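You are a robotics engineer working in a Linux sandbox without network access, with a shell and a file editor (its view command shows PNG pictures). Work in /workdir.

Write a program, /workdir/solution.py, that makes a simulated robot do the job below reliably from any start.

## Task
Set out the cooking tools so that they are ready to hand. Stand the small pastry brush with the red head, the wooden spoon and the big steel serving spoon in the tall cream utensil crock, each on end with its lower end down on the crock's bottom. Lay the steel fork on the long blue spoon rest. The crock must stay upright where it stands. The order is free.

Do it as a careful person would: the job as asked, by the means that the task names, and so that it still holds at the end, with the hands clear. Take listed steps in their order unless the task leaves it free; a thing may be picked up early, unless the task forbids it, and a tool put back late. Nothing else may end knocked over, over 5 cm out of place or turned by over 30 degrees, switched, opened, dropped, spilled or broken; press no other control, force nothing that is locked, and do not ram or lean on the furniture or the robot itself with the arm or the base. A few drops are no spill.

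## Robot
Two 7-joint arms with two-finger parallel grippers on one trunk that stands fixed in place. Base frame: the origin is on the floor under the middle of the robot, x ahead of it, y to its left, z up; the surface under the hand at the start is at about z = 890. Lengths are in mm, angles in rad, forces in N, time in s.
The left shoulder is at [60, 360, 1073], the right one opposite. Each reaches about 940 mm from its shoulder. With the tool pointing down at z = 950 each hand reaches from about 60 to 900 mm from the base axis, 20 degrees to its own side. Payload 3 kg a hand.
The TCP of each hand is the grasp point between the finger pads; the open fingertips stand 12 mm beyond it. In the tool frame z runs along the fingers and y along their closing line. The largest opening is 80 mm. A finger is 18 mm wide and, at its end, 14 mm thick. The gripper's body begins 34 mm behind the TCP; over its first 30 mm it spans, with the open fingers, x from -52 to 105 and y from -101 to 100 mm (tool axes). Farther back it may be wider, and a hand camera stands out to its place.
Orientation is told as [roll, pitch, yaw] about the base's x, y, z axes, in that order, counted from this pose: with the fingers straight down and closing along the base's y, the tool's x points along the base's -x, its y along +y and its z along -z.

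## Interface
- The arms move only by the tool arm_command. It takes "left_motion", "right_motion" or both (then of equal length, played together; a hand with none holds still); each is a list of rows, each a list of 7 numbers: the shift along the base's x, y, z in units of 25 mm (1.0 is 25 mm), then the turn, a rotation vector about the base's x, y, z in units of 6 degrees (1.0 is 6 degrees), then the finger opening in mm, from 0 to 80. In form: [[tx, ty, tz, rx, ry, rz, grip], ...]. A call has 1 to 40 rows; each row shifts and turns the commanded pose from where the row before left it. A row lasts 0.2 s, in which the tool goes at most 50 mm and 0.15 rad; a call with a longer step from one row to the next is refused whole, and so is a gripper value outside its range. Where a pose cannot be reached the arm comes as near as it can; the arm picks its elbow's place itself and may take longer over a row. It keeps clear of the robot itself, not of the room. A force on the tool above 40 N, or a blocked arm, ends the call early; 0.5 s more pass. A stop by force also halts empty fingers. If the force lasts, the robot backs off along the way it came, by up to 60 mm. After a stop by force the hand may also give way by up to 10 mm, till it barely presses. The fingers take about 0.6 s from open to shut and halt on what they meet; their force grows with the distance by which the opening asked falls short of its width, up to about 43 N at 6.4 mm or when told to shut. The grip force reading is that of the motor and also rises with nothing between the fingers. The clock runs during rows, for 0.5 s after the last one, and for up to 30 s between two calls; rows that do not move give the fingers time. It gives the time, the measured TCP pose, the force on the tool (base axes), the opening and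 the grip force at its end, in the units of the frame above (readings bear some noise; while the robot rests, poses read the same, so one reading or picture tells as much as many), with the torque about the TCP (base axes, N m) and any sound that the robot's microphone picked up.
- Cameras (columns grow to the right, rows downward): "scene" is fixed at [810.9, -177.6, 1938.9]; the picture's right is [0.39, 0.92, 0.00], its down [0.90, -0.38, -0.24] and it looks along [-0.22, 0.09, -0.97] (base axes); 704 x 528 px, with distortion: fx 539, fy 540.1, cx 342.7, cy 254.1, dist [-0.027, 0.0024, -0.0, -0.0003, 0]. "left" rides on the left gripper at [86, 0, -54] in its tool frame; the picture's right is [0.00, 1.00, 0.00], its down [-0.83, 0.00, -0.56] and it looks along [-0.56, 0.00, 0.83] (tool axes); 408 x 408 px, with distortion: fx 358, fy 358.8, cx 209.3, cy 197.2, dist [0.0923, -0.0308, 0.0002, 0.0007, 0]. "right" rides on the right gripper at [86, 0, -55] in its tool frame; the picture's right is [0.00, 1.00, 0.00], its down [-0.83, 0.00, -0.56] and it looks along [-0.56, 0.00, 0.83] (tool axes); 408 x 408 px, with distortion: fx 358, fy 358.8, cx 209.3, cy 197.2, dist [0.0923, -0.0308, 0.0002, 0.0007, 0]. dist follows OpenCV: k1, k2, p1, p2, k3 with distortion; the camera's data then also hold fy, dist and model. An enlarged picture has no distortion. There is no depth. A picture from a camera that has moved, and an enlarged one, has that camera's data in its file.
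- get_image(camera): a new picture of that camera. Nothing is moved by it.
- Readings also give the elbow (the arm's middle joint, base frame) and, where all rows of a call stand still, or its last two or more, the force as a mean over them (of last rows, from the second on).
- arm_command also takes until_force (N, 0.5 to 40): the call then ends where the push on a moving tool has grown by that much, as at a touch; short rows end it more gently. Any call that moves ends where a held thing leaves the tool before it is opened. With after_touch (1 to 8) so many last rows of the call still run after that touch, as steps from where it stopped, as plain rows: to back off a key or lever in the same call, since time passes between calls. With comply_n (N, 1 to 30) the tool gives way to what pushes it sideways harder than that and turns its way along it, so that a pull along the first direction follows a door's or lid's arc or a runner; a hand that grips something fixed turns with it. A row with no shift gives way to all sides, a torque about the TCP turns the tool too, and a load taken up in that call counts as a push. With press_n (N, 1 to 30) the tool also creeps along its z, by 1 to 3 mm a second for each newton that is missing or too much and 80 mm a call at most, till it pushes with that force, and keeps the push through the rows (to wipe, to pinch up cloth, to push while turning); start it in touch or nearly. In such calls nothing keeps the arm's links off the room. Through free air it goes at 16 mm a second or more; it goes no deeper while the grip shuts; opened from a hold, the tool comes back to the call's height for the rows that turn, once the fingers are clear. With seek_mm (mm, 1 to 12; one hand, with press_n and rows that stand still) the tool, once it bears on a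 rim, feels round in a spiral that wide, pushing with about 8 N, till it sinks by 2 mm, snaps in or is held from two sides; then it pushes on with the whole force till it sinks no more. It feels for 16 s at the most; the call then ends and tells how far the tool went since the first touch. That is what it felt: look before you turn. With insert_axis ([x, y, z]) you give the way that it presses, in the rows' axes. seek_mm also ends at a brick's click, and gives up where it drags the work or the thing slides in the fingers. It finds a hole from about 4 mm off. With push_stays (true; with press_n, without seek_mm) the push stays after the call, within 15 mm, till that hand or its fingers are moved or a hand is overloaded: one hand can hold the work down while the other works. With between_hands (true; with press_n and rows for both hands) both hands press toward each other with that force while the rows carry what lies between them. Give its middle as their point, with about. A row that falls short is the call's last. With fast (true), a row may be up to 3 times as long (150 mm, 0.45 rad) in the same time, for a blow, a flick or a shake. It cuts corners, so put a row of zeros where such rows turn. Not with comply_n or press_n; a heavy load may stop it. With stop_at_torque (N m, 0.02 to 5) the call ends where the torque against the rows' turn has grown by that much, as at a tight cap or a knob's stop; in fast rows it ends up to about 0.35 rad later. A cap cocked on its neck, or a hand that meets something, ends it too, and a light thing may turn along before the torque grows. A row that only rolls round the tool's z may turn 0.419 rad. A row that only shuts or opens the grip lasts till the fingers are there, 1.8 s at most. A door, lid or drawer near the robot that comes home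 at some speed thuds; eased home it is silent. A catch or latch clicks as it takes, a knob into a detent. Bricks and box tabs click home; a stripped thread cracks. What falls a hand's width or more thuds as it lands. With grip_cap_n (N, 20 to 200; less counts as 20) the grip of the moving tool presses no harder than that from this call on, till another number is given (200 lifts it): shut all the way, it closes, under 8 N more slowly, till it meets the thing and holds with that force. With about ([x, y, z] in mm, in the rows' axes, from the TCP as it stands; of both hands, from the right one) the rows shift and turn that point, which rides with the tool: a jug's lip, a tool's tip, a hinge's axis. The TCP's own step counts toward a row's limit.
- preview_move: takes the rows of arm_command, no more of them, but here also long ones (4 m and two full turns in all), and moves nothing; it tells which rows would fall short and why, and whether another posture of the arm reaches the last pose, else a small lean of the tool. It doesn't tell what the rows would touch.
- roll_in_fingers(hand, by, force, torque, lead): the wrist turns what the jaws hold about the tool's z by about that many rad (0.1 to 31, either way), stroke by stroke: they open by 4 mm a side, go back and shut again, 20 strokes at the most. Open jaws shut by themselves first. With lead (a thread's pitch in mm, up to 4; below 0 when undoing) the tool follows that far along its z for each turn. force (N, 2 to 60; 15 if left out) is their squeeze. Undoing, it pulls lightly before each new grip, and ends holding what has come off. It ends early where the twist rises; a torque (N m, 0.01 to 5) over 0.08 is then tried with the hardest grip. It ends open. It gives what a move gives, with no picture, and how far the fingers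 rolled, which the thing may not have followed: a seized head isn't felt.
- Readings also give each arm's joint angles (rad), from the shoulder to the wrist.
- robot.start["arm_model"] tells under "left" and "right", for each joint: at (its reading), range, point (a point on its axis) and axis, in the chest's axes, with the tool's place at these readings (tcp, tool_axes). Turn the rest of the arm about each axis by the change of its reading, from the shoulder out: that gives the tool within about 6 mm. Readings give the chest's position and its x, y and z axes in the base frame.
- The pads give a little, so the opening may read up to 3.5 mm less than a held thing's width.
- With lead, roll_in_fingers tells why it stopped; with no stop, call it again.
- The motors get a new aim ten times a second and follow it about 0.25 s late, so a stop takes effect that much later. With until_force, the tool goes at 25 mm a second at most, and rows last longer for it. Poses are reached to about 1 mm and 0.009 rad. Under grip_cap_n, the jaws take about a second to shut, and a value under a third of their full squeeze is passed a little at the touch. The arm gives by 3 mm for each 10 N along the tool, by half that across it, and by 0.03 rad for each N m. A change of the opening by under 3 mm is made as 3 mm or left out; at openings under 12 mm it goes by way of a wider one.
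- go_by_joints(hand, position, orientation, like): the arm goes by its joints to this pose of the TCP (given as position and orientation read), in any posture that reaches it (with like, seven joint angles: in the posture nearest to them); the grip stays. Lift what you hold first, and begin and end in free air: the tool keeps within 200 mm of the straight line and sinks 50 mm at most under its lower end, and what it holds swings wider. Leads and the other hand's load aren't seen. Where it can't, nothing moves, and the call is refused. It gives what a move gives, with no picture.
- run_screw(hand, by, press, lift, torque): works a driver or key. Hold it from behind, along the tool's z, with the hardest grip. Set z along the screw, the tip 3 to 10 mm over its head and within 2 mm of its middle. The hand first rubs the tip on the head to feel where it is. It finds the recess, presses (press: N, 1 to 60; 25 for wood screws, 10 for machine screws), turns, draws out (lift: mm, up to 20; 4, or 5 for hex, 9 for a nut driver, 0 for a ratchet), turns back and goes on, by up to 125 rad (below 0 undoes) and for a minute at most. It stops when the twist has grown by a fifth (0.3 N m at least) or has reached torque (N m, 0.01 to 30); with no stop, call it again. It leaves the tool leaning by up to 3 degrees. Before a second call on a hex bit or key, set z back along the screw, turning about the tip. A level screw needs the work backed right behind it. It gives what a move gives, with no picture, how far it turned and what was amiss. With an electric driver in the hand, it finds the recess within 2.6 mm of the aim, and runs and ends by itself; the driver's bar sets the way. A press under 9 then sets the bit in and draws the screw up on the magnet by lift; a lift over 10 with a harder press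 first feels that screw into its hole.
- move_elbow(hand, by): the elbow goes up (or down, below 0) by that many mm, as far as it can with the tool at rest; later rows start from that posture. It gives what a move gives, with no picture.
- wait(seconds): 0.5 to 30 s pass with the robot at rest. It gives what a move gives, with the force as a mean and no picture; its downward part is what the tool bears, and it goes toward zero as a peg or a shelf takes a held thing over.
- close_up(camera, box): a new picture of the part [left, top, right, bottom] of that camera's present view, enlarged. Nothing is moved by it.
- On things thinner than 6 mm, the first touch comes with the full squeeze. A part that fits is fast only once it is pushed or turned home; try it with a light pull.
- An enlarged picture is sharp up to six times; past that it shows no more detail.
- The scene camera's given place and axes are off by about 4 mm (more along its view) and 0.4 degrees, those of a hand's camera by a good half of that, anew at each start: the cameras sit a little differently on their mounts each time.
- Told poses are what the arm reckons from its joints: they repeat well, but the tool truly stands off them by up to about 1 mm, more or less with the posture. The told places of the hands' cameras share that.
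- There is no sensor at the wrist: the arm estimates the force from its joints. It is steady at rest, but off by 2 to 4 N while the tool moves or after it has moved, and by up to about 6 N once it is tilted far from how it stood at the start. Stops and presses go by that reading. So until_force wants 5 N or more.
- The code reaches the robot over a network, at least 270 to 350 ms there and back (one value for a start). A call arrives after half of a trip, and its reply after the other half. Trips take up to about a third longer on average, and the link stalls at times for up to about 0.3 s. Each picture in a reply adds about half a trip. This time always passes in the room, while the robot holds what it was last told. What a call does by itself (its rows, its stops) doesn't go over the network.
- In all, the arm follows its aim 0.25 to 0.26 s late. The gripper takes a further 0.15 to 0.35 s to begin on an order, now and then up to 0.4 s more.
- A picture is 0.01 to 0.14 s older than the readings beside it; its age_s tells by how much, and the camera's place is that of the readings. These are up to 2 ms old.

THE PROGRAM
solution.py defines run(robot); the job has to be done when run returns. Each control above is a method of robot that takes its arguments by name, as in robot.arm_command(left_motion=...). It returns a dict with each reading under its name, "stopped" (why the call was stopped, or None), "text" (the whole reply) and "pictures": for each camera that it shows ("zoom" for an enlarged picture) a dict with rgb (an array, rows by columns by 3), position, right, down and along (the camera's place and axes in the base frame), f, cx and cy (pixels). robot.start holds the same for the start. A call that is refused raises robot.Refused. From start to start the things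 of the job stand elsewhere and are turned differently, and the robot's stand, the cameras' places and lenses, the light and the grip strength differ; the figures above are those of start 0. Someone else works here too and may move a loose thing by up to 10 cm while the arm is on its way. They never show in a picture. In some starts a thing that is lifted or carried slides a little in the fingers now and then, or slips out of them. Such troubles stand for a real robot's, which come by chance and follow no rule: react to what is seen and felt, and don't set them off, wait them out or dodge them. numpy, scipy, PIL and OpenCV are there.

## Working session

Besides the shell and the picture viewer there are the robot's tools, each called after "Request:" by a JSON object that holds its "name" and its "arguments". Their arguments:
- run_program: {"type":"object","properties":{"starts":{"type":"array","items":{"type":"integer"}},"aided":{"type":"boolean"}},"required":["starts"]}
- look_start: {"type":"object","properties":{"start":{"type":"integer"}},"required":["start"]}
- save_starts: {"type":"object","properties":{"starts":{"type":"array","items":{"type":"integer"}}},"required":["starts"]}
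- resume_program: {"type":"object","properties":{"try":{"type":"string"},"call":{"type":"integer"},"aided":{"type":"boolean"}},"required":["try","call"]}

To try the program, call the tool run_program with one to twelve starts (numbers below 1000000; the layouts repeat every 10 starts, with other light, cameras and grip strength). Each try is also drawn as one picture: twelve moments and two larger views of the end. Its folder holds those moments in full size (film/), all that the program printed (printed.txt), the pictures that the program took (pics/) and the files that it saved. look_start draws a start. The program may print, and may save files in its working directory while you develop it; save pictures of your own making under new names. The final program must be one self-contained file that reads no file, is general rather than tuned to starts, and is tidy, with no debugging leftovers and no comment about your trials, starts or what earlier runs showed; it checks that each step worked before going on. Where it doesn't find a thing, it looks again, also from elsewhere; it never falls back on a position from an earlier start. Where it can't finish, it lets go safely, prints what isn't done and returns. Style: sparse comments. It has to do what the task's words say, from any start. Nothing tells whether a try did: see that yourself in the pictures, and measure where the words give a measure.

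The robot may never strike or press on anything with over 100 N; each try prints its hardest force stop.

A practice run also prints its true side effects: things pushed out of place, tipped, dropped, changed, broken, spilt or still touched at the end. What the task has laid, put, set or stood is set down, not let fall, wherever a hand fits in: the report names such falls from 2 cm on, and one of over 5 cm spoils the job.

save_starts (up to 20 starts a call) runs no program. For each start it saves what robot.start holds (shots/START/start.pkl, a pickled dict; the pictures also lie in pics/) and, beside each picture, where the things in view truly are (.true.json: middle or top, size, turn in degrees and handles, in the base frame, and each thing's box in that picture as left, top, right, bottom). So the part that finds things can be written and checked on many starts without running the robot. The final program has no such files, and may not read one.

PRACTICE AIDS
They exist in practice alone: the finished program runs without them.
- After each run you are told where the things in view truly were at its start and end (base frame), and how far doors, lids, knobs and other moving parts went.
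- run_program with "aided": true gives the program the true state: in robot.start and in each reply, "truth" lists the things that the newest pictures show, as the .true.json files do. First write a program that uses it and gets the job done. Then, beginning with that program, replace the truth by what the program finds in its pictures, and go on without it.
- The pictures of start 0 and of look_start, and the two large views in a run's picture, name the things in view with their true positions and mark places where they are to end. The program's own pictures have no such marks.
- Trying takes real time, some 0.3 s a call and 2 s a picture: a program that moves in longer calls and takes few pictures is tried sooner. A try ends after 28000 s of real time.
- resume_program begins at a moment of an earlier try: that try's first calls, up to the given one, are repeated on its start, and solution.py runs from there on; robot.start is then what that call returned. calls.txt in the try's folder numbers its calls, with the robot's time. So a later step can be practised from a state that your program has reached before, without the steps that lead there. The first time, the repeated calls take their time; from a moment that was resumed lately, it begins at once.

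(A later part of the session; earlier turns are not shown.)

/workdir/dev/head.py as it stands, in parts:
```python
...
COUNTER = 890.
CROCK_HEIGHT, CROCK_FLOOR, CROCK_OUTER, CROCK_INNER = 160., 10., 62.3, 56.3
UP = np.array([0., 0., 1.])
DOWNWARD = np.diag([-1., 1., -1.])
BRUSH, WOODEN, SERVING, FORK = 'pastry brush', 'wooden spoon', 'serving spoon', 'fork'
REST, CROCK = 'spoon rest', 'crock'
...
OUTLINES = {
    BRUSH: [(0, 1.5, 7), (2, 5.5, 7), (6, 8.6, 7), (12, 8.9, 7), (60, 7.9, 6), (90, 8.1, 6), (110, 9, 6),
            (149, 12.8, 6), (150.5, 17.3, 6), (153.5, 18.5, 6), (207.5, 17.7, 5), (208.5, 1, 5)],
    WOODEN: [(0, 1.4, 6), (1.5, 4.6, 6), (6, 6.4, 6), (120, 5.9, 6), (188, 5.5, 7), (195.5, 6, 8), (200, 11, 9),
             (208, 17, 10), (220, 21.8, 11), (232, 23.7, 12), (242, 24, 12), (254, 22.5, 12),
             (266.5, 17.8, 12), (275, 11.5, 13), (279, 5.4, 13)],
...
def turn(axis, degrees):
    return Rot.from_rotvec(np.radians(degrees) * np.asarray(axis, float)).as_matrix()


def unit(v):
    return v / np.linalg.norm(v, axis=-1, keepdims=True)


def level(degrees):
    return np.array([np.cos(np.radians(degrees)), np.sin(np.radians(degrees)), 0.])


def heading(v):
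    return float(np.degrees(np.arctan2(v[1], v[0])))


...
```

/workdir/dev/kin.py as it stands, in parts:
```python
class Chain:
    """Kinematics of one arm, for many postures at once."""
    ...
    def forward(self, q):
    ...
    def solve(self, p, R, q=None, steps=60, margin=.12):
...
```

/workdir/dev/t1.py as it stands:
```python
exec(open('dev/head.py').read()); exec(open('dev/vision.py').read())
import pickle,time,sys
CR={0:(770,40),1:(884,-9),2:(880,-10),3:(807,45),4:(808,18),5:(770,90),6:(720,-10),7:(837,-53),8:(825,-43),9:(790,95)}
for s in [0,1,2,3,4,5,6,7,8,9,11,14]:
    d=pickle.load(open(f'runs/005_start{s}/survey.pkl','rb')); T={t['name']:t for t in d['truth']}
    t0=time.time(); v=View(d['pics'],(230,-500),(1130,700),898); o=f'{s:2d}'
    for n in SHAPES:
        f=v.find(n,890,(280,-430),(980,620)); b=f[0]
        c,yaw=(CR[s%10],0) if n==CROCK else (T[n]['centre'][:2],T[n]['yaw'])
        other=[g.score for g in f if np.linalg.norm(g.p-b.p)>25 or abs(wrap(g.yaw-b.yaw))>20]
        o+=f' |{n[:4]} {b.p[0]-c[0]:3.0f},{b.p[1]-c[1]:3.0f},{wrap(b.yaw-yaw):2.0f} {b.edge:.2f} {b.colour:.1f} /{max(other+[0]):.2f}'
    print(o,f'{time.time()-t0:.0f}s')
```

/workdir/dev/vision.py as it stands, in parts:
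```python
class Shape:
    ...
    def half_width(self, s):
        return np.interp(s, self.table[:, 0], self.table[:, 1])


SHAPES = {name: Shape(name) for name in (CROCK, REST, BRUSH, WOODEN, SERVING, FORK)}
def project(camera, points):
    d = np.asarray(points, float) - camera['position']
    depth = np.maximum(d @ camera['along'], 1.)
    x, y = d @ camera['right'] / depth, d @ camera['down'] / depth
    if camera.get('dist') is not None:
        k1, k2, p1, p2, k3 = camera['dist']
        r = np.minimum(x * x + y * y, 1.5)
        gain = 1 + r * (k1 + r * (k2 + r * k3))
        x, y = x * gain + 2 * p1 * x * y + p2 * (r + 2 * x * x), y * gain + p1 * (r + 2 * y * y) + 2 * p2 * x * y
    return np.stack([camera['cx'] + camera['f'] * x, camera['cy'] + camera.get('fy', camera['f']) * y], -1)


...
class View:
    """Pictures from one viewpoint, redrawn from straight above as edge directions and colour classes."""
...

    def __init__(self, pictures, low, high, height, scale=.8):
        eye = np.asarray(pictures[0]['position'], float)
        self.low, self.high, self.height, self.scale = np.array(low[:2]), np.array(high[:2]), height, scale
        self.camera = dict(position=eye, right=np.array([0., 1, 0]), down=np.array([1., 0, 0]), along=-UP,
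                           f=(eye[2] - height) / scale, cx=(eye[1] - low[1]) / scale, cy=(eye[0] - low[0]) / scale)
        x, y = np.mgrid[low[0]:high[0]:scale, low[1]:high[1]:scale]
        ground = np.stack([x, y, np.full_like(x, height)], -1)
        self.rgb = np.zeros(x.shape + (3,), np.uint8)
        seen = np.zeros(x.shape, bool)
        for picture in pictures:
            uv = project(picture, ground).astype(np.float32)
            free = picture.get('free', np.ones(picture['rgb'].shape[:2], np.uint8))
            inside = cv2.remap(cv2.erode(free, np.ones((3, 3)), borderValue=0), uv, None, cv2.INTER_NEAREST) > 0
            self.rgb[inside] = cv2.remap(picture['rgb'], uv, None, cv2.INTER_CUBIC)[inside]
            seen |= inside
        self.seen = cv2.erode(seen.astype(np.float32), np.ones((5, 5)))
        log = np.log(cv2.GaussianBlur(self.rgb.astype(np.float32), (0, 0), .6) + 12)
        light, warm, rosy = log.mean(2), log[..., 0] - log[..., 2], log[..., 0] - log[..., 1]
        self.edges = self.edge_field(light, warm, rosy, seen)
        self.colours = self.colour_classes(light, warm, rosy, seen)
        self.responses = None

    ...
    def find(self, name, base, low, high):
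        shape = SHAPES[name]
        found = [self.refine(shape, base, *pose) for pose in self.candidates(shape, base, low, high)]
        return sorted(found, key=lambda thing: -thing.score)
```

```bash
cd /workdir
cat > dev/motion.py <<'EOF'

# The hand as spheres (x, y, z, radius) in the tool frame.
HAND = np.array(
    [(k * x, y, z, 0) for z, x in ((-35, 17), (-60, 22), (-85, 26), (-104, 28)) for k in (-1, 1)
     for y in np.linspace(-101, 101, 13)]
    + [(x, y, z, 0) for x in (-52, -30) for y in (-18, 0, 18) for z in (-45, -83)]
    + [(x, y, z, 0) for x, z in ((75, -62), (85, -55), (94, -49), (110, -70), (90, -84), (52, -77)) for y in (-13, 13)]
    + [(0, 0, z, 52) for z in (-145, -185, -225)] + [(0, y, -125, 28) for y in (-65, 65)], float)
CAMERA_AT, CAMERA_ALONG = np.array([86., 0, -54]), np.array([-.56, 0, .83])


class Setback(Exception):
    """A step did not work out; the thing is looked for and tried again."""


def fingers(opening):
    return np.array([(i * x, k * (opening / 2 + y), z, 0) for i in (-1, 1) for k in (-1, 1)
                     for x, y, z in ((9, 0, 12), (9, 14, 12), (9, 14, -7), (11, 27, -25))], float)


def placed(spheres, p, R):
    """Spheres of a body at poses p (n, 3) and R (n, 3, 3), as (n, spheres, 4)."""
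    p, R = np.reshape(p, (-1, 3)), np.reshape(R, (-1, 3, 3))
    centres = p[:, None] + spheres[:, :3] @ R.transpose(0, 2, 1)
    return np.concatenate([centres, np.broadcast_to(spheres[:, 3:], centres.shape[:2] + (1,))], 2)


def gap(spheres, others):
    if not len(others):
        return np.full(len(spheres), 999.)
    a, b = spheres[..., :3], others[:, :3]
    squared = (a * a).sum(-1)[..., None] + (b * b).sum(-1) - 2 * a @ b.T
    return (np.sqrt(np.maximum(squared, 0)) - spheres[..., 3:] - others[:, 3]).min((1, 2))


def body(name):
    shape = SHAPES[name]
    s = np.linspace(0, shape.length, 22)
    width = shape.half_width(s)
    radius = np.minimum(width, 8)
    return np.vstack([np.c_[shape.spine(s) + np.outer(k * (width - radius), [0, 1, 0]), radius] for k in (-1, 0, 1)])


class Arm:
    def __init__(self, robot, side, readings):
        self.robot, self.side, self.readings = robot, side, readings
        self.sign = 1 if side == 'left' else -1
        self.chain = Chain(robot.start['arm_model'][side], robot.start)
        self.shoulder = self.chain.points[0]
        self.rest_posture = self.chain.solve(self.shoulder + [280, 290 * self.sign, 150], turn(UP, 45 * self.sign) @ DOWNWARD)[0][0]
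        self.opening, self.load = 80., None
        self.aim = self.pose()

    def pose(self):
        angles = self.readings[self.side + '_orientation']
        return np.array(self.readings[self.side + '_position']), Rot.from_euler('xyz', angles).as_matrix() @ DOWNWARD

    def joints(self):
        return np.array(self.readings[self.side + '_joint angles'])

    def width(self):
        return self.readings[self.side + '_grip_width']

    def links(self, q):
        _, _, points, axes = self.chain.forward(q)
        shoulder, elbow, wrist = points[:, 0], points[:, 3], points[:, 4]
        centres = [shoulder + (elbow - shoulder) * k for k in (0, .5, 1)] + [elbow + (wrist - elbow) * k for k in (.25, .5, .75)]
        centres += [wrist + axes[:, 5] * k for k in (-65, 0, 65)] + [points[:, 6]]
        return np.concatenate([np.stack(centres, 1), np.full((len(points), len(centres), 1), 68.)], 2)

    def rows(self, poses, step):
        rows, (p0, R0) = [], self.aim
        for p, R in poses:
            shift, spin = p - p0, np.degrees(Rot.from_matrix(R @ R0.T).as_rotvec())
            n = int(max(1, np.ceil(np.linalg.norm(shift) / step), np.ceil(np.linalg.norm(spin) / min(7, step / 2.5))))
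            rows += [[*(shift / n / 25).tolist(), *(spin / n / 6).tolist(), self.opening]] * n
            p0, R0 = p, R
        return rows

    def can_glide(self, *poses):
        reply = self.robot.preview_move(**{self.side + '_motion': self.rows(poses, 40)[:40]})
        return 'would fall short' not in reply['text']

    def glide(self, *poses, step=25., touch=None):
        """Go straight through the poses; False if the hand was stopped or fell short."""
        rows = self.rows(poses, step)
        options = {'until_force': touch} if touch else {}
        for i in range(0, len(rows), 40):
            reply = self.robot.arm_command(**{self.side + '_motion': rows[i:i + 40]}, **options)
            self.readings.update(reply)
            if reply['stopped']:
                self.aim = self.pose()
                return False
        arrived = np.linalg.norm(self.pose()[0] - poses[-1][0]) < 4
        self.aim = poses[-1] if arrived else self.pose()
        return arrived

    def shift(self, by, **options):
        return self.glide((self.aim[0] + by, self.aim[1]), **options)

    def grip(self, opening):
        self.opening = float(opening)
        self.readings.update(self.robot.arm_command(**{self.side + '_motion': [[0] * 6 + [self.opening]] * 3}))

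    def swing(self, q):
        p, R = (v[0] for v in self.chain.forward(q)[:2])
        angles = Rot.from_matrix(R @ DOWNWARD).as_euler('xyz')
        try:
            reply = self.robot.go_by_joints(hand=self.side, position=p.tolist(), orientation=angles.tolist(), like=q.tolist())
        except self.robot.Refused as refusal:
            raise Setback(f'the {self.side} arm has no way there ({refusal})')
        self.readings.update(reply)
        self.aim = self.pose() if reply['stopped'] else (p, R)
        if reply['stopped']:
            raise Setback(f'the {self.side} arm was stopped on its way')

    def picture(self):
        """A picture from the hand's camera, with the fingers and what they hold marked as not free."""
        picture = dict(self.robot.get_image(camera=self.side)['pictures'][self.side])
        picture['free'] = np.ones(picture['rgb'].shape[:2], np.uint8)
        p, R = self.pose()
        tips = fingers(self.width())[:, :3] * [1.15, 1, 1.1]
        parts = [tips[tips[:, 1] * k > 0] for k in (-1, 1)]
        if self.load is not None:
            corners = self.load[:, :3].reshape(3, -1, 3)[::2] + np.array([-1, 1])[:, None, None] * self.load[None, :22, 3:] * [0, 1.2, 0]
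            parts += [corners[:, i:i + 2].reshape(-1, 3) for i in range(21)]
        for part in parts:
            points = p + part @ R.T
            if ((points - picture['position']) @ picture['along']).min() > 15:
                cv2.fillConvexPoly(picture['free'], cv2.convexHull(project(picture, points).astype(np.int32)), 0)
        return picture

EOF
cat > dev/job.py <<'EOF'

# Where each thing may be gripped: (distance from the handle's end, that of the end which goes down, cost).
GRIPS = {BRUSH: [(186, 0, 0), (18, 208, 1)], WOODEN: [(183, 0, 0)], SERVING: [(172, 0, 0)],
         FORK: [(104, 0, 0), (104, 196, .2), (88, 0, .5), (88, 196, .6)]}
SURE = {CROCK: .42, REST: .5, BRUSH: .45, WOODEN: .6, SERVING: .55, FORK: .55}
AREA = np.array([260., -480.]), np.array([1000., 660.])


def grasp_of(name, s, end, tilt, cost):
    """The tool's pose in the thing's frame: camera toward that end, fingers leaning toward it by tilt."""
    shape = SHAPES[name]
    point, foot = shape.spine(s), shape.spine(end)
    R = turn(UP, 0 if end < s else 180) @ turn([0, 1, 0], tilt) @ DOWNWARD
    lowest = 12 * R[2, 2] * -1 + 9 * abs(R[2, 0])
    p = point - 2.5 * R[:, 2]
    p[2] = max(p[2], lowest + 1)
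    load = body(name)
    load[:, :3] = (load[:, :3] - p) @ R
    return SimpleNamespace(name=name, s=s, end=end, tilt=tilt, p=p, R=R, point=point, foot=foot, load=load,
                           lowest=lowest, width=2 * shape.half_width(s), cost=cost)


def holding(grasp, p, R):
    """The tool's pose that puts the held thing at p, R."""
    return p + R @ grasp.p, R @ grasp.R


def raised(pose, by):
    return pose[0] + UP * by, pose[1]


def frame(first, second):
    first = unit(first)
    second = unit(second - first * (second @ first))
    return np.stack([first, second, np.cross(first, second)], 1)


class Job:
    def __init__(self, robot):
        self.robot = robot
        readings = dict(robot.start)
        self.arms = [Arm(robot, side, readings) for side in ('left', 'right')]
        self.counter = COUNTER
        self.things, self.standing, self.done = {}, {}, set()
        self.scene_error = np.zeros(3)

    # Looking

    def scene_tiles(self, low, high):
        camera = dict(self.robot.start['pictures']['scene'])
        x, y, z = np.meshgrid(np.arange(low[0], high[0] + 1, 20), np.arange(low[1], high[1] + 1, 20), [self.counter])
        points = np.stack([x, y, z], -1).reshape(-1, 3)
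        full = np.array(camera['rgb'].shape[1::-1])
        uv = project(camera, points)
        uv = uv[((uv > 0) & (uv < full)).all(1)]
        if not len(uv):
            return []
        size = full / max(1, np.linalg.norm(camera['position'] - points.mean(0)) / camera['f'] / .85)
        first, last = uv.min(0), uv.max(0)
        count = np.ceil((last - first - 8) / (size - 8)).astype(int)
        starts = [np.linspace(a, b - s, n) if n > 1 else [(a + b - s) / 2] for a, b, s, n in zip(first, last, size, count)]
        tiles = []
        for corner in product(*starts):
            corner = np.clip(corner, 0, full - size)
            if ((uv > corner) & (uv < corner + size)).all(1).sum() > 8:
                box = [int(v) for v in (*corner, *(corner + size))]
                tile = dict(self.robot.close_up(camera='scene', box=box)['pictures']['zoom'])
                tile['position'] = tile['position'] - self.scene_error
                tiles.append(tile)
        return tiles

    def best(self, view, name, low, high):
        for thing in view.find(name, self.counter, low, high):
            if thing.score < SURE[name]:
                return None
            spine = SHAPES[name].patches[0][1] @ turn(UP, thing.yaw).T + thing.p
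            taken = [self.spheres(other) for other in self.things if other not in (name, CROCK, REST)]
            if name in (CROCK, REST) or not any(np.median(gap(np.c_[spine, np.zeros(len(spine))][:, None], t)) < 2 for t in taken):
                return thing

    def survey(self, names):
        for arm in self.arms:
            self.travel(arm, arm.rest_posture)
        low, high = AREA
        view = View(self.scene_tiles(low, high), low - 60, high + 130, self.counter + 8)
        for name in names:
            self.things.pop(name, None)
        for name in names:
            thing = self.best(view, name, low, high)
            if thing:
                self.things[name] = thing

    def sight(self, arm, name, reach=130):
        """Find a thing near its known place with the hand's camera."""
        p = self.things[name].p
        height = self.counter + (CROCK_HEIGHT if name == CROCK else 8)
        view = View([arm.picture()], p - reach - 130, p + reach + 130, height)
        thing = self.best(view, name, p - reach, p + reach)
        LOG('sight', name, thing and (thing.p - p, thing.yaw, thing.score, thing.share))
        return thing

    def viewpoint(self, arm, name, R, seed):
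        """A posture from which the hand's camera sees the thing, with the tool turned much like R."""
        target = self.things[name].p + UP * (CROCK_HEIGHT if name == CROCK else 8)
        outward = turn(UP, 90) @ unit((target - arm.shoulder) * [1, 1, 0])
        options = []
        for lean, aside, distance in product((0, 15, 30, -15), (0, 65, -65), (290, 340)):
            Rv = turn(outward, -lean) @ R
            p = target - Rv @ (CAMERA_AT + CAMERA_ALONG * distance + [0, aside, 0])
            cost = abs(lean) / 30 + (distance - 290) / 60 + (.6 if (aside == 0) == (arm.load is not None) else 0)
            options.append((cost + 4 * max(0, .65 + (Rv @ CAMERA_ALONG)[2]), p, Rv))
        cost, p, Rv = map(np.array, zip(*options))
        q, ok = arm.chain.solve(p, Rv, seed)
        ok &= self.room(arm, q) > 15
        if not ok.any():
            raise Setback(f'no place to look at the {name} from')
        return q[np.where(ok, cost + .5 * np.linalg.norm(q - seed, axis=1), np.inf).argmin()]

    # Keeping clear

    def spheres(self, name):
        thing = self.things[name]
        return placed(body(name), thing.p, turn(UP, thing.yaw))[0]

    def crock_gap(self, spheres, hollow=False):
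        if CROCK not in self.things:
            return np.full(len(spheres), 999.)
        d = spheres[..., :3] - self.things[CROCK].p
        r = np.hypot(d[..., 0], d[..., 1])
        sideways = np.maximum(r - CROCK_OUTER, CROCK_INNER - 3 - r) if hollow else r - CROCK_OUTER
        upward = d[..., 2] - CROCK_HEIGHT
        outside = np.hypot(np.maximum(sideways, 0), np.maximum(upward, 0)) + np.minimum(np.maximum(sideways, upward), 0)
        return (outside - spheres[..., 3]).min(1)

    def contents(self):
        return np.vstack([np.zeros((0, 4)), *self.standing.values()])

    def room(self, arm, q):
        """How far the travelling arm and its load stay from the crock, the clutter and the robot."""
        p, R = arm.chain.forward(q)[:2]
        other = self.arms[arm is self.arms[0]]
        links, tool = arm.links(q), placed(np.vstack([HAND, fingers(80 if arm.load is None else 20)]), p, R)
        gaps = [(tool[..., 2] - tool[..., 3]).min(1) - self.counter - 50]
        if arm.load is not None:
            load = placed(arm.load, p, R)
            apart = np.linalg.norm(load[:, :, None, :3] - links[:, None, :6, :3], axis=3).min((1, 2)) - 75
            gaps += [load[..., 2].min(1) - self.counter - 25, apart]
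            tool = np.concatenate([tool, load], 1)
        whole = np.concatenate([tool, links[:, 3:]], 1)
        parked = np.vstack([other.links(other.joints())[0], placed(HAND[::4] + [0, 0, 0, 25], *other.pose())[0]])
        gaps += [self.crock_gap(whole), gap(whole, self.contents()), gap(whole, parked), 1050 - whole[..., 0].max(1),
                 np.hypot(tool[..., 0] - arm.shoulder[0], tool[..., 1] - arm.shoulder[1]).min(1) - 110, tool[..., 0].min(1) - 120]
        return np.min(gaps, 0)

    def route(self, arm, start, goal):
        ends = self.room(arm, np.array([start, goal]))

        def free(a, b):
            k = np.linspace(0, 1, int(np.abs(b - a).max() / .06) + 2)[:, None]
            q = a + (b - a) * k
            away = np.linalg.norm(q[:, None] - [start, goal], axis=2)
            return (self.room(arm, q) >= np.minimum(35, (ends - 4 + 40 * away).min(1))).all()
        if free(start, goal):
            return [goal]
        between = start + (goal - start) * np.linspace(0, 1, 5)[:, None]
        p, R = arm.chain.forward(between)[:2]
        for up, back in sorted(product((0, 70, 150, 250), (0, 70, 150, -80)), key=lambda v: v[0] + abs(v[1]))[1:]:
            q, ok = arm.chain.solve(p + UP * up - back * unit((p - arm.shoulder) * [1, 1, 0]), R, between, 40)
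            nodes, paths = [start, *q[ok], goal], {0: []}
            for j in range(1, len(nodes)):
                i = next((i for i in paths if free(nodes[i], nodes[j])), None)
                if i is not None:
                    paths[j] = paths[i] + [nodes[j]]
            if len(nodes) - 1 in paths:
                return paths[len(nodes) - 1]
        raise Setback(f'no free way for the {arm.side} arm')

    def travel(self, arm, goal):
        at = arm.joints()
        if np.abs(goal - at).max() < .03:
            return
        ahead = self.route(arm, at, goal)
        while ahead:
            p = arm.chain.forward(at + (ahead[0] - at) * np.linspace(0, 1, 11)[:, None])[0]
            bulge = np.linalg.norm(p - np.linspace(p[0], p[-1], 11), axis=1).max()
            if bulge > 130 or min(p[0, 2], p[-1, 2]) - p[:, 2].min() > 30:
                ahead.insert(0, (at + ahead[0]) / 2)
                continue
            at = ahead.pop(0)
            arm.swing(at)
            self.check_hold(arm)

    def check_hold(self, arm):
        if arm.load is not None and arm.width() < 1.5:
            arm.load = None
            raise Setback('it slipped out of the fingers')

    def low_gap(self, pose, opening, ignore):
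        """Room around a hand that is down at the counter, the thing it works on left out."""
        hand, tips = placed(HAND, *pose), placed(fingers(opening), *pose)
        both = np.concatenate([hand, tips], 1)
        others = np.vstack([np.zeros((0, 4))] + [self.spheres(n) for n in self.things if n not in (CROCK, *ignore)])
        return min(self.crock_gap(both)[0] - 4, gap(both, self.contents())[0] - 8, gap(tips, others)[0] + 5,
                   3 * ((hand[..., 2] - hand[..., 3]).min() - self.counter - 22))

    # Planning

    def feasible(self, arm, options):
        """Of options that each hold poses and a cost, those the arm can go through, with their postures."""
        if not options:
            return []
        q, good, postures = None, np.ones(len(options), bool), []
        for i in range(len(options[0].poses)):
            q, ok = arm.chain.solve([o.poses[i][0] for o in options], [o.poses[i][1] for o in options], q, 30 if i else 70)
            good &= ok & (self.crock_gap(arm.links(q)) > 10) & (gap(arm.links(q), self.contents()) > 10)
            postures.append(q)
        postures = np.stack(postures, 1)
        slack = np.minimum(postures - arm.chain.low, arm.chain.high - postures)
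        strain = (np.clip(.45 - slack, 0, None).sum(2) * 4 + np.clip(1 - postures[..., 3], 0, None) * 2
                  + np.abs(postures[..., 2]) * .5).max(1)
        kept = [SimpleNamespace(**{**vars(o), 'cost': o.cost + s}, arm=arm, postures=q)
                for o, q, s, g in zip(options, postures, strain, good) if g]
        return sorted(kept, key=lambda o: o.cost)

    def pick_options(self, grasp):
        thing = self.things[grasp.name]
        pose = holding(grasp, thing.p, turn(UP, thing.yaw))
        room = min(self.low_gap(raised(pose, h), grasp.width + 22, [grasp.name]) for h in (0, 45, 90))
        if room < 6:
            return []
        return [SimpleNamespace(grasp=grasp, poses=[pose, raised(pose, 90)], cost=grasp.cost + max(0, 18 - room) / 12)]

    def lay_options(self, grasp):
        rest, options = self.things[REST], []
        for reverse, skew, roll in product((0, 180), (0, -7, 7), (0, -10, 10, -20, 20)):
            R = turn(UP, rest.yaw + reverse + skew) @ turn([1, 0, 0], roll) @ turn([0, 1, 0], -3 if reverse else 3)
            pose = holding(grasp, rest.p + UP * (REST_HEIGHT + 10) - R @ (UP * 10), R)
            room = min(self.low_gap(raised(pose, h), 20, [FORK, REST]) for h in (0, 35, 70))
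            if room >= 6:
                cost = reverse / 60 + abs(skew) / 7 + abs(roll) / 14 + max(0, 18 - room) / 12
                options.append(SimpleNamespace(grasp=grasp, poses=[pose, raised(pose, 70)], cost=cost))
        return options

    def stand_options(self, grasp, arm):
        crock = self.things[CROCK].p
        floor = crock + UP * CROCK_FLOOR
        own = frame(grasp.point - grasp.foot, UP)
        reach = np.linalg.norm(grasp.point - grasp.foot)
        lean = np.clip(np.degrees(np.arccos(min(1, (CROCK_HEIGHT - CROCK_FLOOR + 17) / reach))), 10, 22)
        facing, options = heading(crock - arm.shoulder), []
        order = len(self.standing)
        for azimuth in (-30, -15, 0, 15, 30):
            ahead, aside = level(azimuth), level(azimuth + 90)
            side = (0, 25, -25)[order]

            def pose_at(foot, tilt):
                R = frame(UP * np.cos(np.radians(tilt)) + ahead * np.sin(np.radians(tilt)), -ahead) @ own.T
                return holding(grasp, foot - R @ grasp.foot, R)
            foot = floor - 30 * ahead + side * aside
            poses = [pose_at(foot, lean), pose_at(foot + UP * 15, lean - 2),
                     pose_at(floor + UP * 175 - 5 * ahead + side * aside, 10)]
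            hand = placed(np.vstack([HAND, fingers(grasp.width + 14)]), *zip(*poses))
            room = min(self.crock_gap(hand, hollow=True).min(), gap(hand, self.contents()).min() + 30)
            if room >= 4:
                cost = abs(azimuth) / 30 + abs(azimuth - facing) / 60 + max(0, 12 - room) / 6
                options.append(SimpleNamespace(grasp=grasp, poses=poses, ahead=ahead, cost=cost, room=room, foot=foot))
        return options

    def put_options(self, grasp, arm):
        return self.lay_options(grasp) if grasp.name == FORK else self.stand_options(grasp, arm)

    def plan(self, name, present=None):
        tilts = ((0, 0), (15, .1), (28, .3), (-12, .6)) if name == FORK else ((30, 0), (20, .4), (10, .9), (0, 1.5))
        grasps = [grasp_of(name, s, end, tilt, a + b) for (s, end, a), (tilt, b) in product(GRIPS[name], tilts)]
        plans = []
        for arm in self.arms:
            picks = self.feasible(arm, [o for grasp in grasps for o in self.pick_options(grasp)])
            puts = self.feasible(arm, [o for pick in picks for o in self.put_options(pick.grasp, arm)])
            for pick in picks:
                put = next((o for o in puts if o.grasp is pick.grasp), None)
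                if put:
                    way = np.linalg.norm(pick.postures[-1] - put.postures[-1])
                    plans.append((pick.cost + put.cost + .15 * way - (arm is present), pick, put))
        return [p[1:] for p in sorted(plans, key=lambda p: p[0])]

    # Working

    def pick_up(self, pick):
        arm, grasp, name = pick.arm, pick.grasp, pick.grasp.name
        pose = pick.poses[0]
        self.travel(arm, pick.postures[1])
        arm.opening = grasp.width + 22
        arm.glide(raised(pose, 30), step=20)
        to_counter = grasp.p[2] < grasp.lowest + 3
        arm.glide(raised(pose, -4 if to_counter else 0), step=5, touch=6)
        above = arm.pose()[0][2] - pose[0][2]
        LOG('above', above)
        if above > 4:
            arm.shift(UP * 90)
            raise Setback('the fingers met something')
        if to_counter:
            arm.shift(UP * 1.5)
        arm.grip(0)
        LOG('width', arm.width(), grasp.width)
        if not max(1.5, grasp.width - 6) < arm.width() < grasp.width + 5:
            arm.grip(grasp.width + 30)
            arm.shift(UP * 90)
            raise Setback('the fingers missed')
        arm.load = grasp.load
        del self.things[name]
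        arm.picture()
        arm.glide(raised(pose, 20), raised(pose, 90), step=15)
        self.check_hold(arm)

    def lay(self, arm, grasp, put):
        self.travel(arm, self.viewpoint(arm, REST, put.poses[0][1], put.postures[-1]))
        self.things[REST] = self.sight(arm, REST) or self.things[REST]
        put = self.feasible(arm, self.lay_options(grasp))[0]
        self.travel(arm, put.postures[-1])
        arm.glide(raised(put.poses[0], 20), step=15)
        arm.glide(raised(put.poses[0], -12), step=4, touch=5)
        LOG('laid', arm.pose()[0][2] - put.poses[0][0][2])
        arm.shift(UP * 1)
        arm.load = None
        arm.grip(15)
        arm.glide(raised(arm.aim, 12), put.poses[-1], step=12)
        arm.grip(80)

    def stand(self, arm, grasp, put):
        R = put.poses[-1][1]
        pitch = np.degrees(np.arcsin(-(R @ CAMERA_ALONG)[2]))
        self.travel(arm, self.viewpoint(arm, CROCK, turn(np.cross(UP, put.ahead), 45 - pitch) @ R, put.postures[-1]))
        self.things[CROCK] = self.sight(arm, CROCK) or self.things[CROCK]
        put = self.feasible(arm, self.stand_options(grasp, arm))[0]
        LOG('put', put.room, put.foot, put.ahead, put.postures)
        self.travel(arm, put.postures[-1])
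        arm.glide(put.poses[1], raised(put.poses[0], -5), step=5, touch=5)
        LOG('stood', arm.pose()[0][2] - put.poses[0][0][2])
        arm.shift(UP * 1)
        self.robot.get_image(camera='scene')
        arm.load = None
        arm.grip(grasp.width + 16)
        arm.glide((arm.aim[0] - put.ahead * 25 + UP * 5, arm.aim[1]), (arm.aim[0] - put.ahead * 110 + UP * 60, arm.aim[1]), step=12)
        arm.grip(80)
        rim = self.things[CROCK].p + UP * CROCK_HEIGHT + put.ahead * 45
        R = frame(rim - put.foot, -put.ahead) @ frame(grasp.point - grasp.foot, UP).T
        self.standing[grasp.name] = placed(body(grasp.name), put.foot - R @ grasp.foot, R)[0]
        self.travel(arm, self.viewpoint(arm, CROCK, turn(np.cross(UP, put.ahead), 55 - pitch) @ put.poses[-1][1], put.postures[-1]))
        arm.picture()
        p = self.things[CROCK].p
        self.travel(arm, arm.rest_posture)
        self.scene_tiles(p - 120, p + 120)

    def move(self, name):
        pick, put = self.plan(name)[0]
        arm = pick.arm
        LOG('plan', name, arm.side, pick.grasp.s, pick.grasp.end, pick.grasp.tilt, pick.cost, put.cost, pick.postures[0])
        other = self.arms[arm is self.arms[0]]
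        self.travel(other, other.rest_posture)
        self.travel(arm, self.viewpoint(arm, name, pick.poses[0][1], pick.postures[1]))
        thing = self.sight(arm, name)
        if not thing:
            raise Setback('it is not where it was')
        self.things[name] = thing
        pick = self.feasible(arm, self.pick_options(pick.grasp))
        if not pick:
            raise Setback('it has moved')
        self.pick_up(pick[0])
        (self.lay if name == FORK else self.stand)(arm, pick[0].grasp, put)


REST_HEIGHT = 8


def run(robot):
    job = Job(robot)
    job.survey(list(SHAPES))
    for name in (FORK, BRUSH, WOODEN, SERVING):
        for attempt in range(3):
            try:
                job.move(name)
                break
            except Setback as setback:
                print(f'{name}: {setback}')
                for arm in job.arms:
                    arm.load = None
                    arm.grip(80)
                job.survey([name])
                if name not in job.things:
                    break
    for arm in job.arms:
        job.travel(arm, arm.rest_posture)
    robot.get_image(camera='scene')
EOF
cat > dev/logger.py <<'EOF'

import pickle as _pickle, time as _time
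_log = open('log.txt', 'w')
def _fmt(a):
    if isinstance(a, (tuple, list)): return '(' + ' '.join(_fmt(x) for x in a) + ')'
    if isinstance(a, np.ndarray): return np.array2string(a, precision=2 if np.abs(a).max(initial=0) < 7 else 1, suppress_small=True, max_line_width=300).replace('\n', '')
    if isinstance(a, (float, np.floating)): return f'{a:.2f}'
    return str(a)
def LOG(*a):
    _log.write('## ' + ' '.join(_fmt(x) for x in a) + '\n'); _log.flush()
_NAMES = (BRUSH, WOODEN, SERVING, FORK, REST, 'utensil crock', 'crock')
class _Spy:
    def __init__(s, robot):
        s._r, s.start, s.Refused, s.n, s.state, s.known, s.pics = robot, robot.start, robot.Refused, 0, dict(robot.start), {}, []
    def __getattr__(s, name):
        def call(**k):
            s.n += 1
            try: r = getattr(s._r, name)(**k)
            except s.Refused as e:
                _log.write(f'{s.n} {name} REFUSED {e}\n'); raise
            s.state.update(r); line = f'{s.n} {name}'
            h = k.get('hand') or ('left' if 'left_motion' in k else 'right' if 'right_motion' in k else None)
            if h and name != 'preview_move':
                line += f" {h[0]} t={r['clock']} p={r[h+'_position']} w={r[h+'_grip_width']} F={r[h+'_wrist_force']}"
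                if 'like' in k: line += f" dq={np.abs(np.array(k['like'])-r[h+'_joint angles']).max():.2f}"
                extra = [l for l in r['text'].split('\n') if not l.startswith(('left_', 'right_', 'chest', 'clock', 'left joints', 'right joints', 'stops so'))]
                if extra or r['stopped']: line += ' !! ' + ' | '.join(extra)[:170]
            elif name == 'preview_move': line += ' ' + r['text'][:150]
            else: line += ' ' + str(k.get('camera', ''))
            for t in r.get('truth', []):
                if t['name'] not in _NAMES: continue
                c = np.array(t.get('centre') or t['top']); key = (*c, t['yaw'])
                old = s.known.get(t['name']); s.known[t['name']] = key
                inhand = False
                for hh in ('left', 'right'):
                    p = np.array(s.state[hh + '_position']); R = Rot.from_euler('xyz', s.state[hh + '_orientation']).as_matrix() @ DOWNWARD
                    if 'handles' in t and 1 < s.state[hh + '_grip_width'] < 45 and s.state[hh + '_gripper_force'] > 10 and np.linalg.norm(c - p) < 130 and hh == h:
                        line += f"\n      held {t['name']} c={_fmt((c-p)@R)} h={_fmt((t['handles'][0]-p)@R)} foot={t['foot_top_z'][0]}"; inhand = True
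                if not inhand and old is not None and np.abs(np.subtract(old, key)).max() > 1.5:
                    line += f"\n      moved {t['name']} c={c.tolist()} yaw={t['yaw']} tilt={t.get('tilt')} z={t.get('foot_top_z')} h={t.get('handles')}"
            for cam, pic in r.get('pictures', {}).items():
                s.pics.append(dict(call=s.n, cam=cam, asked=k.get('camera'), pic={a: b for a, b in pic.items() if a != 'rgb'}, truth=r.get('truth'),
                                   state={a: b for a, b in s.state.items() if a.startswith(('left_', 'right_'))}))
                _pickle.dump(s.pics, open('pics.pkl', 'wb'))
            _log.write(line + '\n'); _log.flush()
            return r
        return call
_run = run
def run(robot):
    t = _time.time()
    _run(_Spy(robot))
    LOG('real time', _time.time() - t, 'cpu', _time.process_time())
EOF
cat > dev/build.sh <<'EOF'
#!/bin/bash
cd /workdir
if [ "$1" = dev ]; then cat dev/head.py dev/vision.py <(echo) dev/kin.py <(echo) dev/motion.py dev/job.py dev/logger.py > solution.py
else cat dev/head.py dev/vision.py <(echo) dev/kin.py <(echo) dev/motion.py dev/job.py | grep -v '^ *LOG(' > solution.py; fi
python3 -m py_compile solution.py && wc -l solution.py
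EOF
chmod +x dev/build.sh; dev/build.sh dev
cat > dev/t2.py <<'EOF'
import pickle,time,json,sys
exec(''.join(open(f'dev/{f}.py').read() for f in ('head','vision','kin','motion','job')))
LOG=lambda *a:None
CR={0:(770,40),1:(884,-9),2:(877,-15),3:(807,45),4:(808,18),5:(770,90),6:(720,-10),7:(837,-53),8:(825,-43),9:(790,95)}
def make(s):
    st=pickle.load(open(f'shots/{s}/start.pkl','rb')); job=Job(SimpleNamespace(start=st))
    for a in job.arms:
        a.readings[a.side+'_joint angles']=a.rest_posture; p,R=a.chain.forward(a.rest_posture)[:2]
        a.readings[a.side+'_position']=p[0]; a.readings[a.side+'_orientation']=Rot.from_matrix(R[0]@DOWNWARD).as_euler('xyz')
    for t in json.load(open(f'shots/{s}/pics/000_scene.true.json'))['things']:
        if t['name'] in OUTLINES: job.things[t['name']]=SimpleNamespace(name=t['name'],p=np.array([*t['centre'][:2],890.]),yaw=t['yaw'])
    job.things[CROCK]=SimpleNamespace(name=CROCK,p=np.array([*CR[s%10],890.]),yaw=0)
    return job
if __name__=='__main__':
  for s in range(10):
    job=make(s); o=f'{s}'; t0=time.time()
    for n in (FORK,BRUSH,WOODEN,SERVING):
        pl=job.plan(n)
        if not pl: o+=f' | {n} NONE'; continue
        a,b=pl[0]; o+=f' | {n[:4]} n={len(pl):2d} {a.arm.side[0]} s{a.grasp.s} e{a.grasp.end} t{a.grasp.tilt} {a.cost:.1f} {b.cost:.1f}'+(f' az{heading(b.ahead):.0f} r{b.room:.0f}' if n!=FORK else '')
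    print(o,f'{time.time()-t0:.1f}s')
EOF
python3 dev/t2.py
```

```text
898 solution.py
0 | fork n=16 r s104 e196 t0 0.2 0.1 | past n= 4 l s186 e0 t30 0.0 0.4 az0 r13 | wood n= 4 r s183 e0 t30 0.0 0.5 az0 r14 | serv n= 2 l s172 e0 t30 0.0 0.4 az0 r22 1.6s
1 | fork n=32 l s104 e0 t0 0.0 0.0 | pastry brush NONE | wooden spoon NONE | serving spoon NONE 1.6s
2 | fork n=30 r s104 e196 t15 0.3 0.0 | past n= 1 r s186 e0 t20 1.9 2.3 az15 r6 | wood n= 1 r s183 e0 t20 0.4 2.4 az15 r6 | serving spoon NONE 1.6s
3 | fork n=17 r s104 e196 t0 0.2 0.0 | past n= 4 l s18 e208 t30 1.0 0.4 az0 r16 | wood n= 4 l s183 e0 t30 0.0 0.4 az0 r14 | serv n= 2 l s172 e0 t30 0.0 0.4 az0 r22 1.3s
4 | fork n=20 r s104 e0 t0 0.0 0.1 | past n= 7 r s186 e0 t30 0.1 0.6 az0 r13 | wood n= 4 l s183 e0 t30 0.1 0.4 az0 r14 | serv n= 2 l s172 e0 t30 1.3 0.5 az0 r22 1.5s
5 | fork n=10 r s104 e196 t15 0.3 1.2 | past n= 6 r s186 e0 t30 0.1 0.8 az15 r13 | wood n= 4 l s183 e0 t30 1.0 0.4 az0 r14 | serv n= 2 l s172 e0 t30 0.0 0.4 az0 r22 1.6s
6 | fork n=16 r s104 e0 t0 0.0 0.7 | past n= 4 l s18 e208 t30 1.0 0.5 az0 r16 | wood n= 3 r s183 e0 t30 1.0 0.5 az0 r14 | serv n= 4 l s172 e0 t30 0.0 0.5 az0 r22 1.4s
7 | fork n=14 r s104 e0 t15 0.1 0.0 | past n= 6 r s186 e0 t30 0.0 0.4 az0 r13 | wood n= 3 r s183 e0 t30 0.0 0.4 az0 r14 | serving spoon NONE 1.4s
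8 | fork n=16 r s104 e0 t0 0.0 0.0 | past n= 7 l s186 e0 t30 0.0 1.4 az-15 r13 | wood n= 3 r s183 e0 t30 0.0 0.4 az0 r14 | serv n= 1 l s172 e0 t20 0.4 1.1 az-15 r22 1.5s
9 | fork n= 2 r s104 e196 t28 0.5 2.9 | past n= 2 l s18 e208 t30 1.0 0.4 az0 r16 | wood n= 2 r s183 e0 t30 0.0 1.4 az15 r14 | serv n= 3 l s172 e0 t30 0.0 0.4 az0 r22 1.4s
```

```bash
cd /workdir; ls dev; cat > dev/t3.py <<'EOF'
exec(open('dev/t2.py').read().split("if __name__")[0])
for s,n in ((1,WOODEN),(1,SERVING),(7,SERVING),(8,SERVING)):
    job=make(s)
    for arm in job.arms:
        for tilt in (30,20,10,0):
            g=grasp_of(n,GRIPS[n][0][0],0,tilt,0)
            po=job.pick_options(g); pf=job.feasible(arm,po); so=job.stand_options(g,arm); sf=job.feasible(arm,so)
            w=[]
            for o in so:
                w.append([int(np.linalg.norm((p-207*R[:,2]+88*R[:,0])-arm.shoulder)) for p,R in o.poses][::2])
            print(s,n[:4],arm.side[0],tilt,len(po),len(pf),len(so),len(sf),w)
a=job.arms[0]
for q4 in (.47,.55,.62,.8,1.): print(q4,np.linalg.norm(a.chain.forward([0,0,0,q4,0,0,0])[2][0,4]-a.shoulder))
EOF
python3 dev/t3.py
```

```text
base.py
build.sh
e1.py
e2.py
e3.py
fit.py
head.py
job.py
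kin.py
logger.py
m1.py
m2.py
motion.py
t1.py
t2.py
vision.py
1 wood l 30 1 1 5 0 [[746, 750], [748, 752], [762, 770], [789, 801], [824, 842]]
1 wood l 20 1 1 5 0 [[726, 731], [728, 733], [744, 751], [774, 784], [813, 828]]
1 wood l 10 1 1 0 0 []
1 wood l 0 1 1 0 0 []
1 wood r 30 1 1 5 0 [[814, 832], [780, 791], [754, 761], [740, 745], [740, 744]]
1 wood r 20 1 1 5 0 [[803, 818], [764, 775], [736, 743], [720, 725], [720, 725]]
1 wood r 10 1 1 0 0 []
1 wood r 0 1 1 0 0 []
1 serv l 30 1 1 5 0 [[724, 765], [726, 766], [743, 782], [773, 811], [813, 849]]
1 serv l 20 1 1 5 0 [[705, 741], [706, 743], [725, 761], [759, 792], [803, 833]]
1 serv l 10 1 1 5 0 [[694, 725], [696, 727], [716, 746], [751, 778], [798, 822]]
1 serv l 0 1 1 5 0 [[691, 718], [693, 720], [714, 738], [750, 771], [797, 814]]
1 serv r 30 1 1 5 0 [[803, 839], [764, 802], [734, 774], [718, 759], [717, 759]]
1 serv r 20 1 1 5 0 [[793, 823], [749, 783], [717, 752], [699, 736], [698, 735]]
1 serv r 10 1 1 5 0 [[787, 811], [741, 769], [707, 737], [688, 720], [687, 719]]
1 serv r 0 1 1 5 0 [[786, 804], [740, 761], [705, 729], [686, 712], [685, 711]]
7 serv l 30 1 1 5 0 [[700, 742], [706, 748], [727, 767], [760, 799], [803, 838]]
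7 serv l 20 1 1 5 0 [[681, 718], [687, 724], [710, 746], [747, 780], [794, 824]]
7 serv l 10 1 1 5 0 [[669, 702], [676, 708], [701, 731], [740, 767], [789, 812]]
7 serv l 0 1 1 5 0 [[667, 694], [674, 700], [699, 723], [738, 759], [788, 805]]
7 serv r 30 1 0 5 3 [[741, 780], [701, 743], [673, 716], [658, 702], [659, 703]]
7 serv r 20 1 0 5 4 [[730, 763], [687, 722], [655, 693], [638, 678], [639, 679]]
7 serv r 10 1 0 5 0 [[724, 750], [678, 708], [644, 677], [627, 661], [628, 662]]
7 serv r 0 1 0 5 0 [[723, 742], [677, 700], [642, 669], [625, 652], [626, 654]]
8 serv l 30 1 1 5 0 [[685, 728], [691, 733], [711, 753], [745, 784], [787, 824]]
8 serv l 20 1 1 5 3 [[665, 704], [672, 710], [695, 731], [732, 765], [778, 809]]
8 serv l 10 1 1 5 0 [[654, 687], [661, 693], [685, 716], [724, 752], [773, 797]]
8 serv l 0 1 1 5 0 [[652, 679], [659, 685], [683, 708], [723, 744], [772, 789]]
8 serv r 30 1 0 5 4 [[736, 775], [696, 738], [666, 710], [651, 696], [651, 696]]
8 serv r 20 1 0 5 5 [[725, 758], [681, 718], [649, 687], [631, 671], [631, 671]]
8 serv r 10 1 0 5 0 [[719, 745], [673, 703], [638, 671], [620, 654], [620, 654]]
8 serv r 0 1 0 5 0 [[718, 737], [672, 695], [636, 663], [618, 646], [618, 646]]
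0.47 719.2971387288216
0.55 718.6836569186663
0.62 717.2116474916793
0.8 709.4345894604672
1.0 694.1231302941814
```

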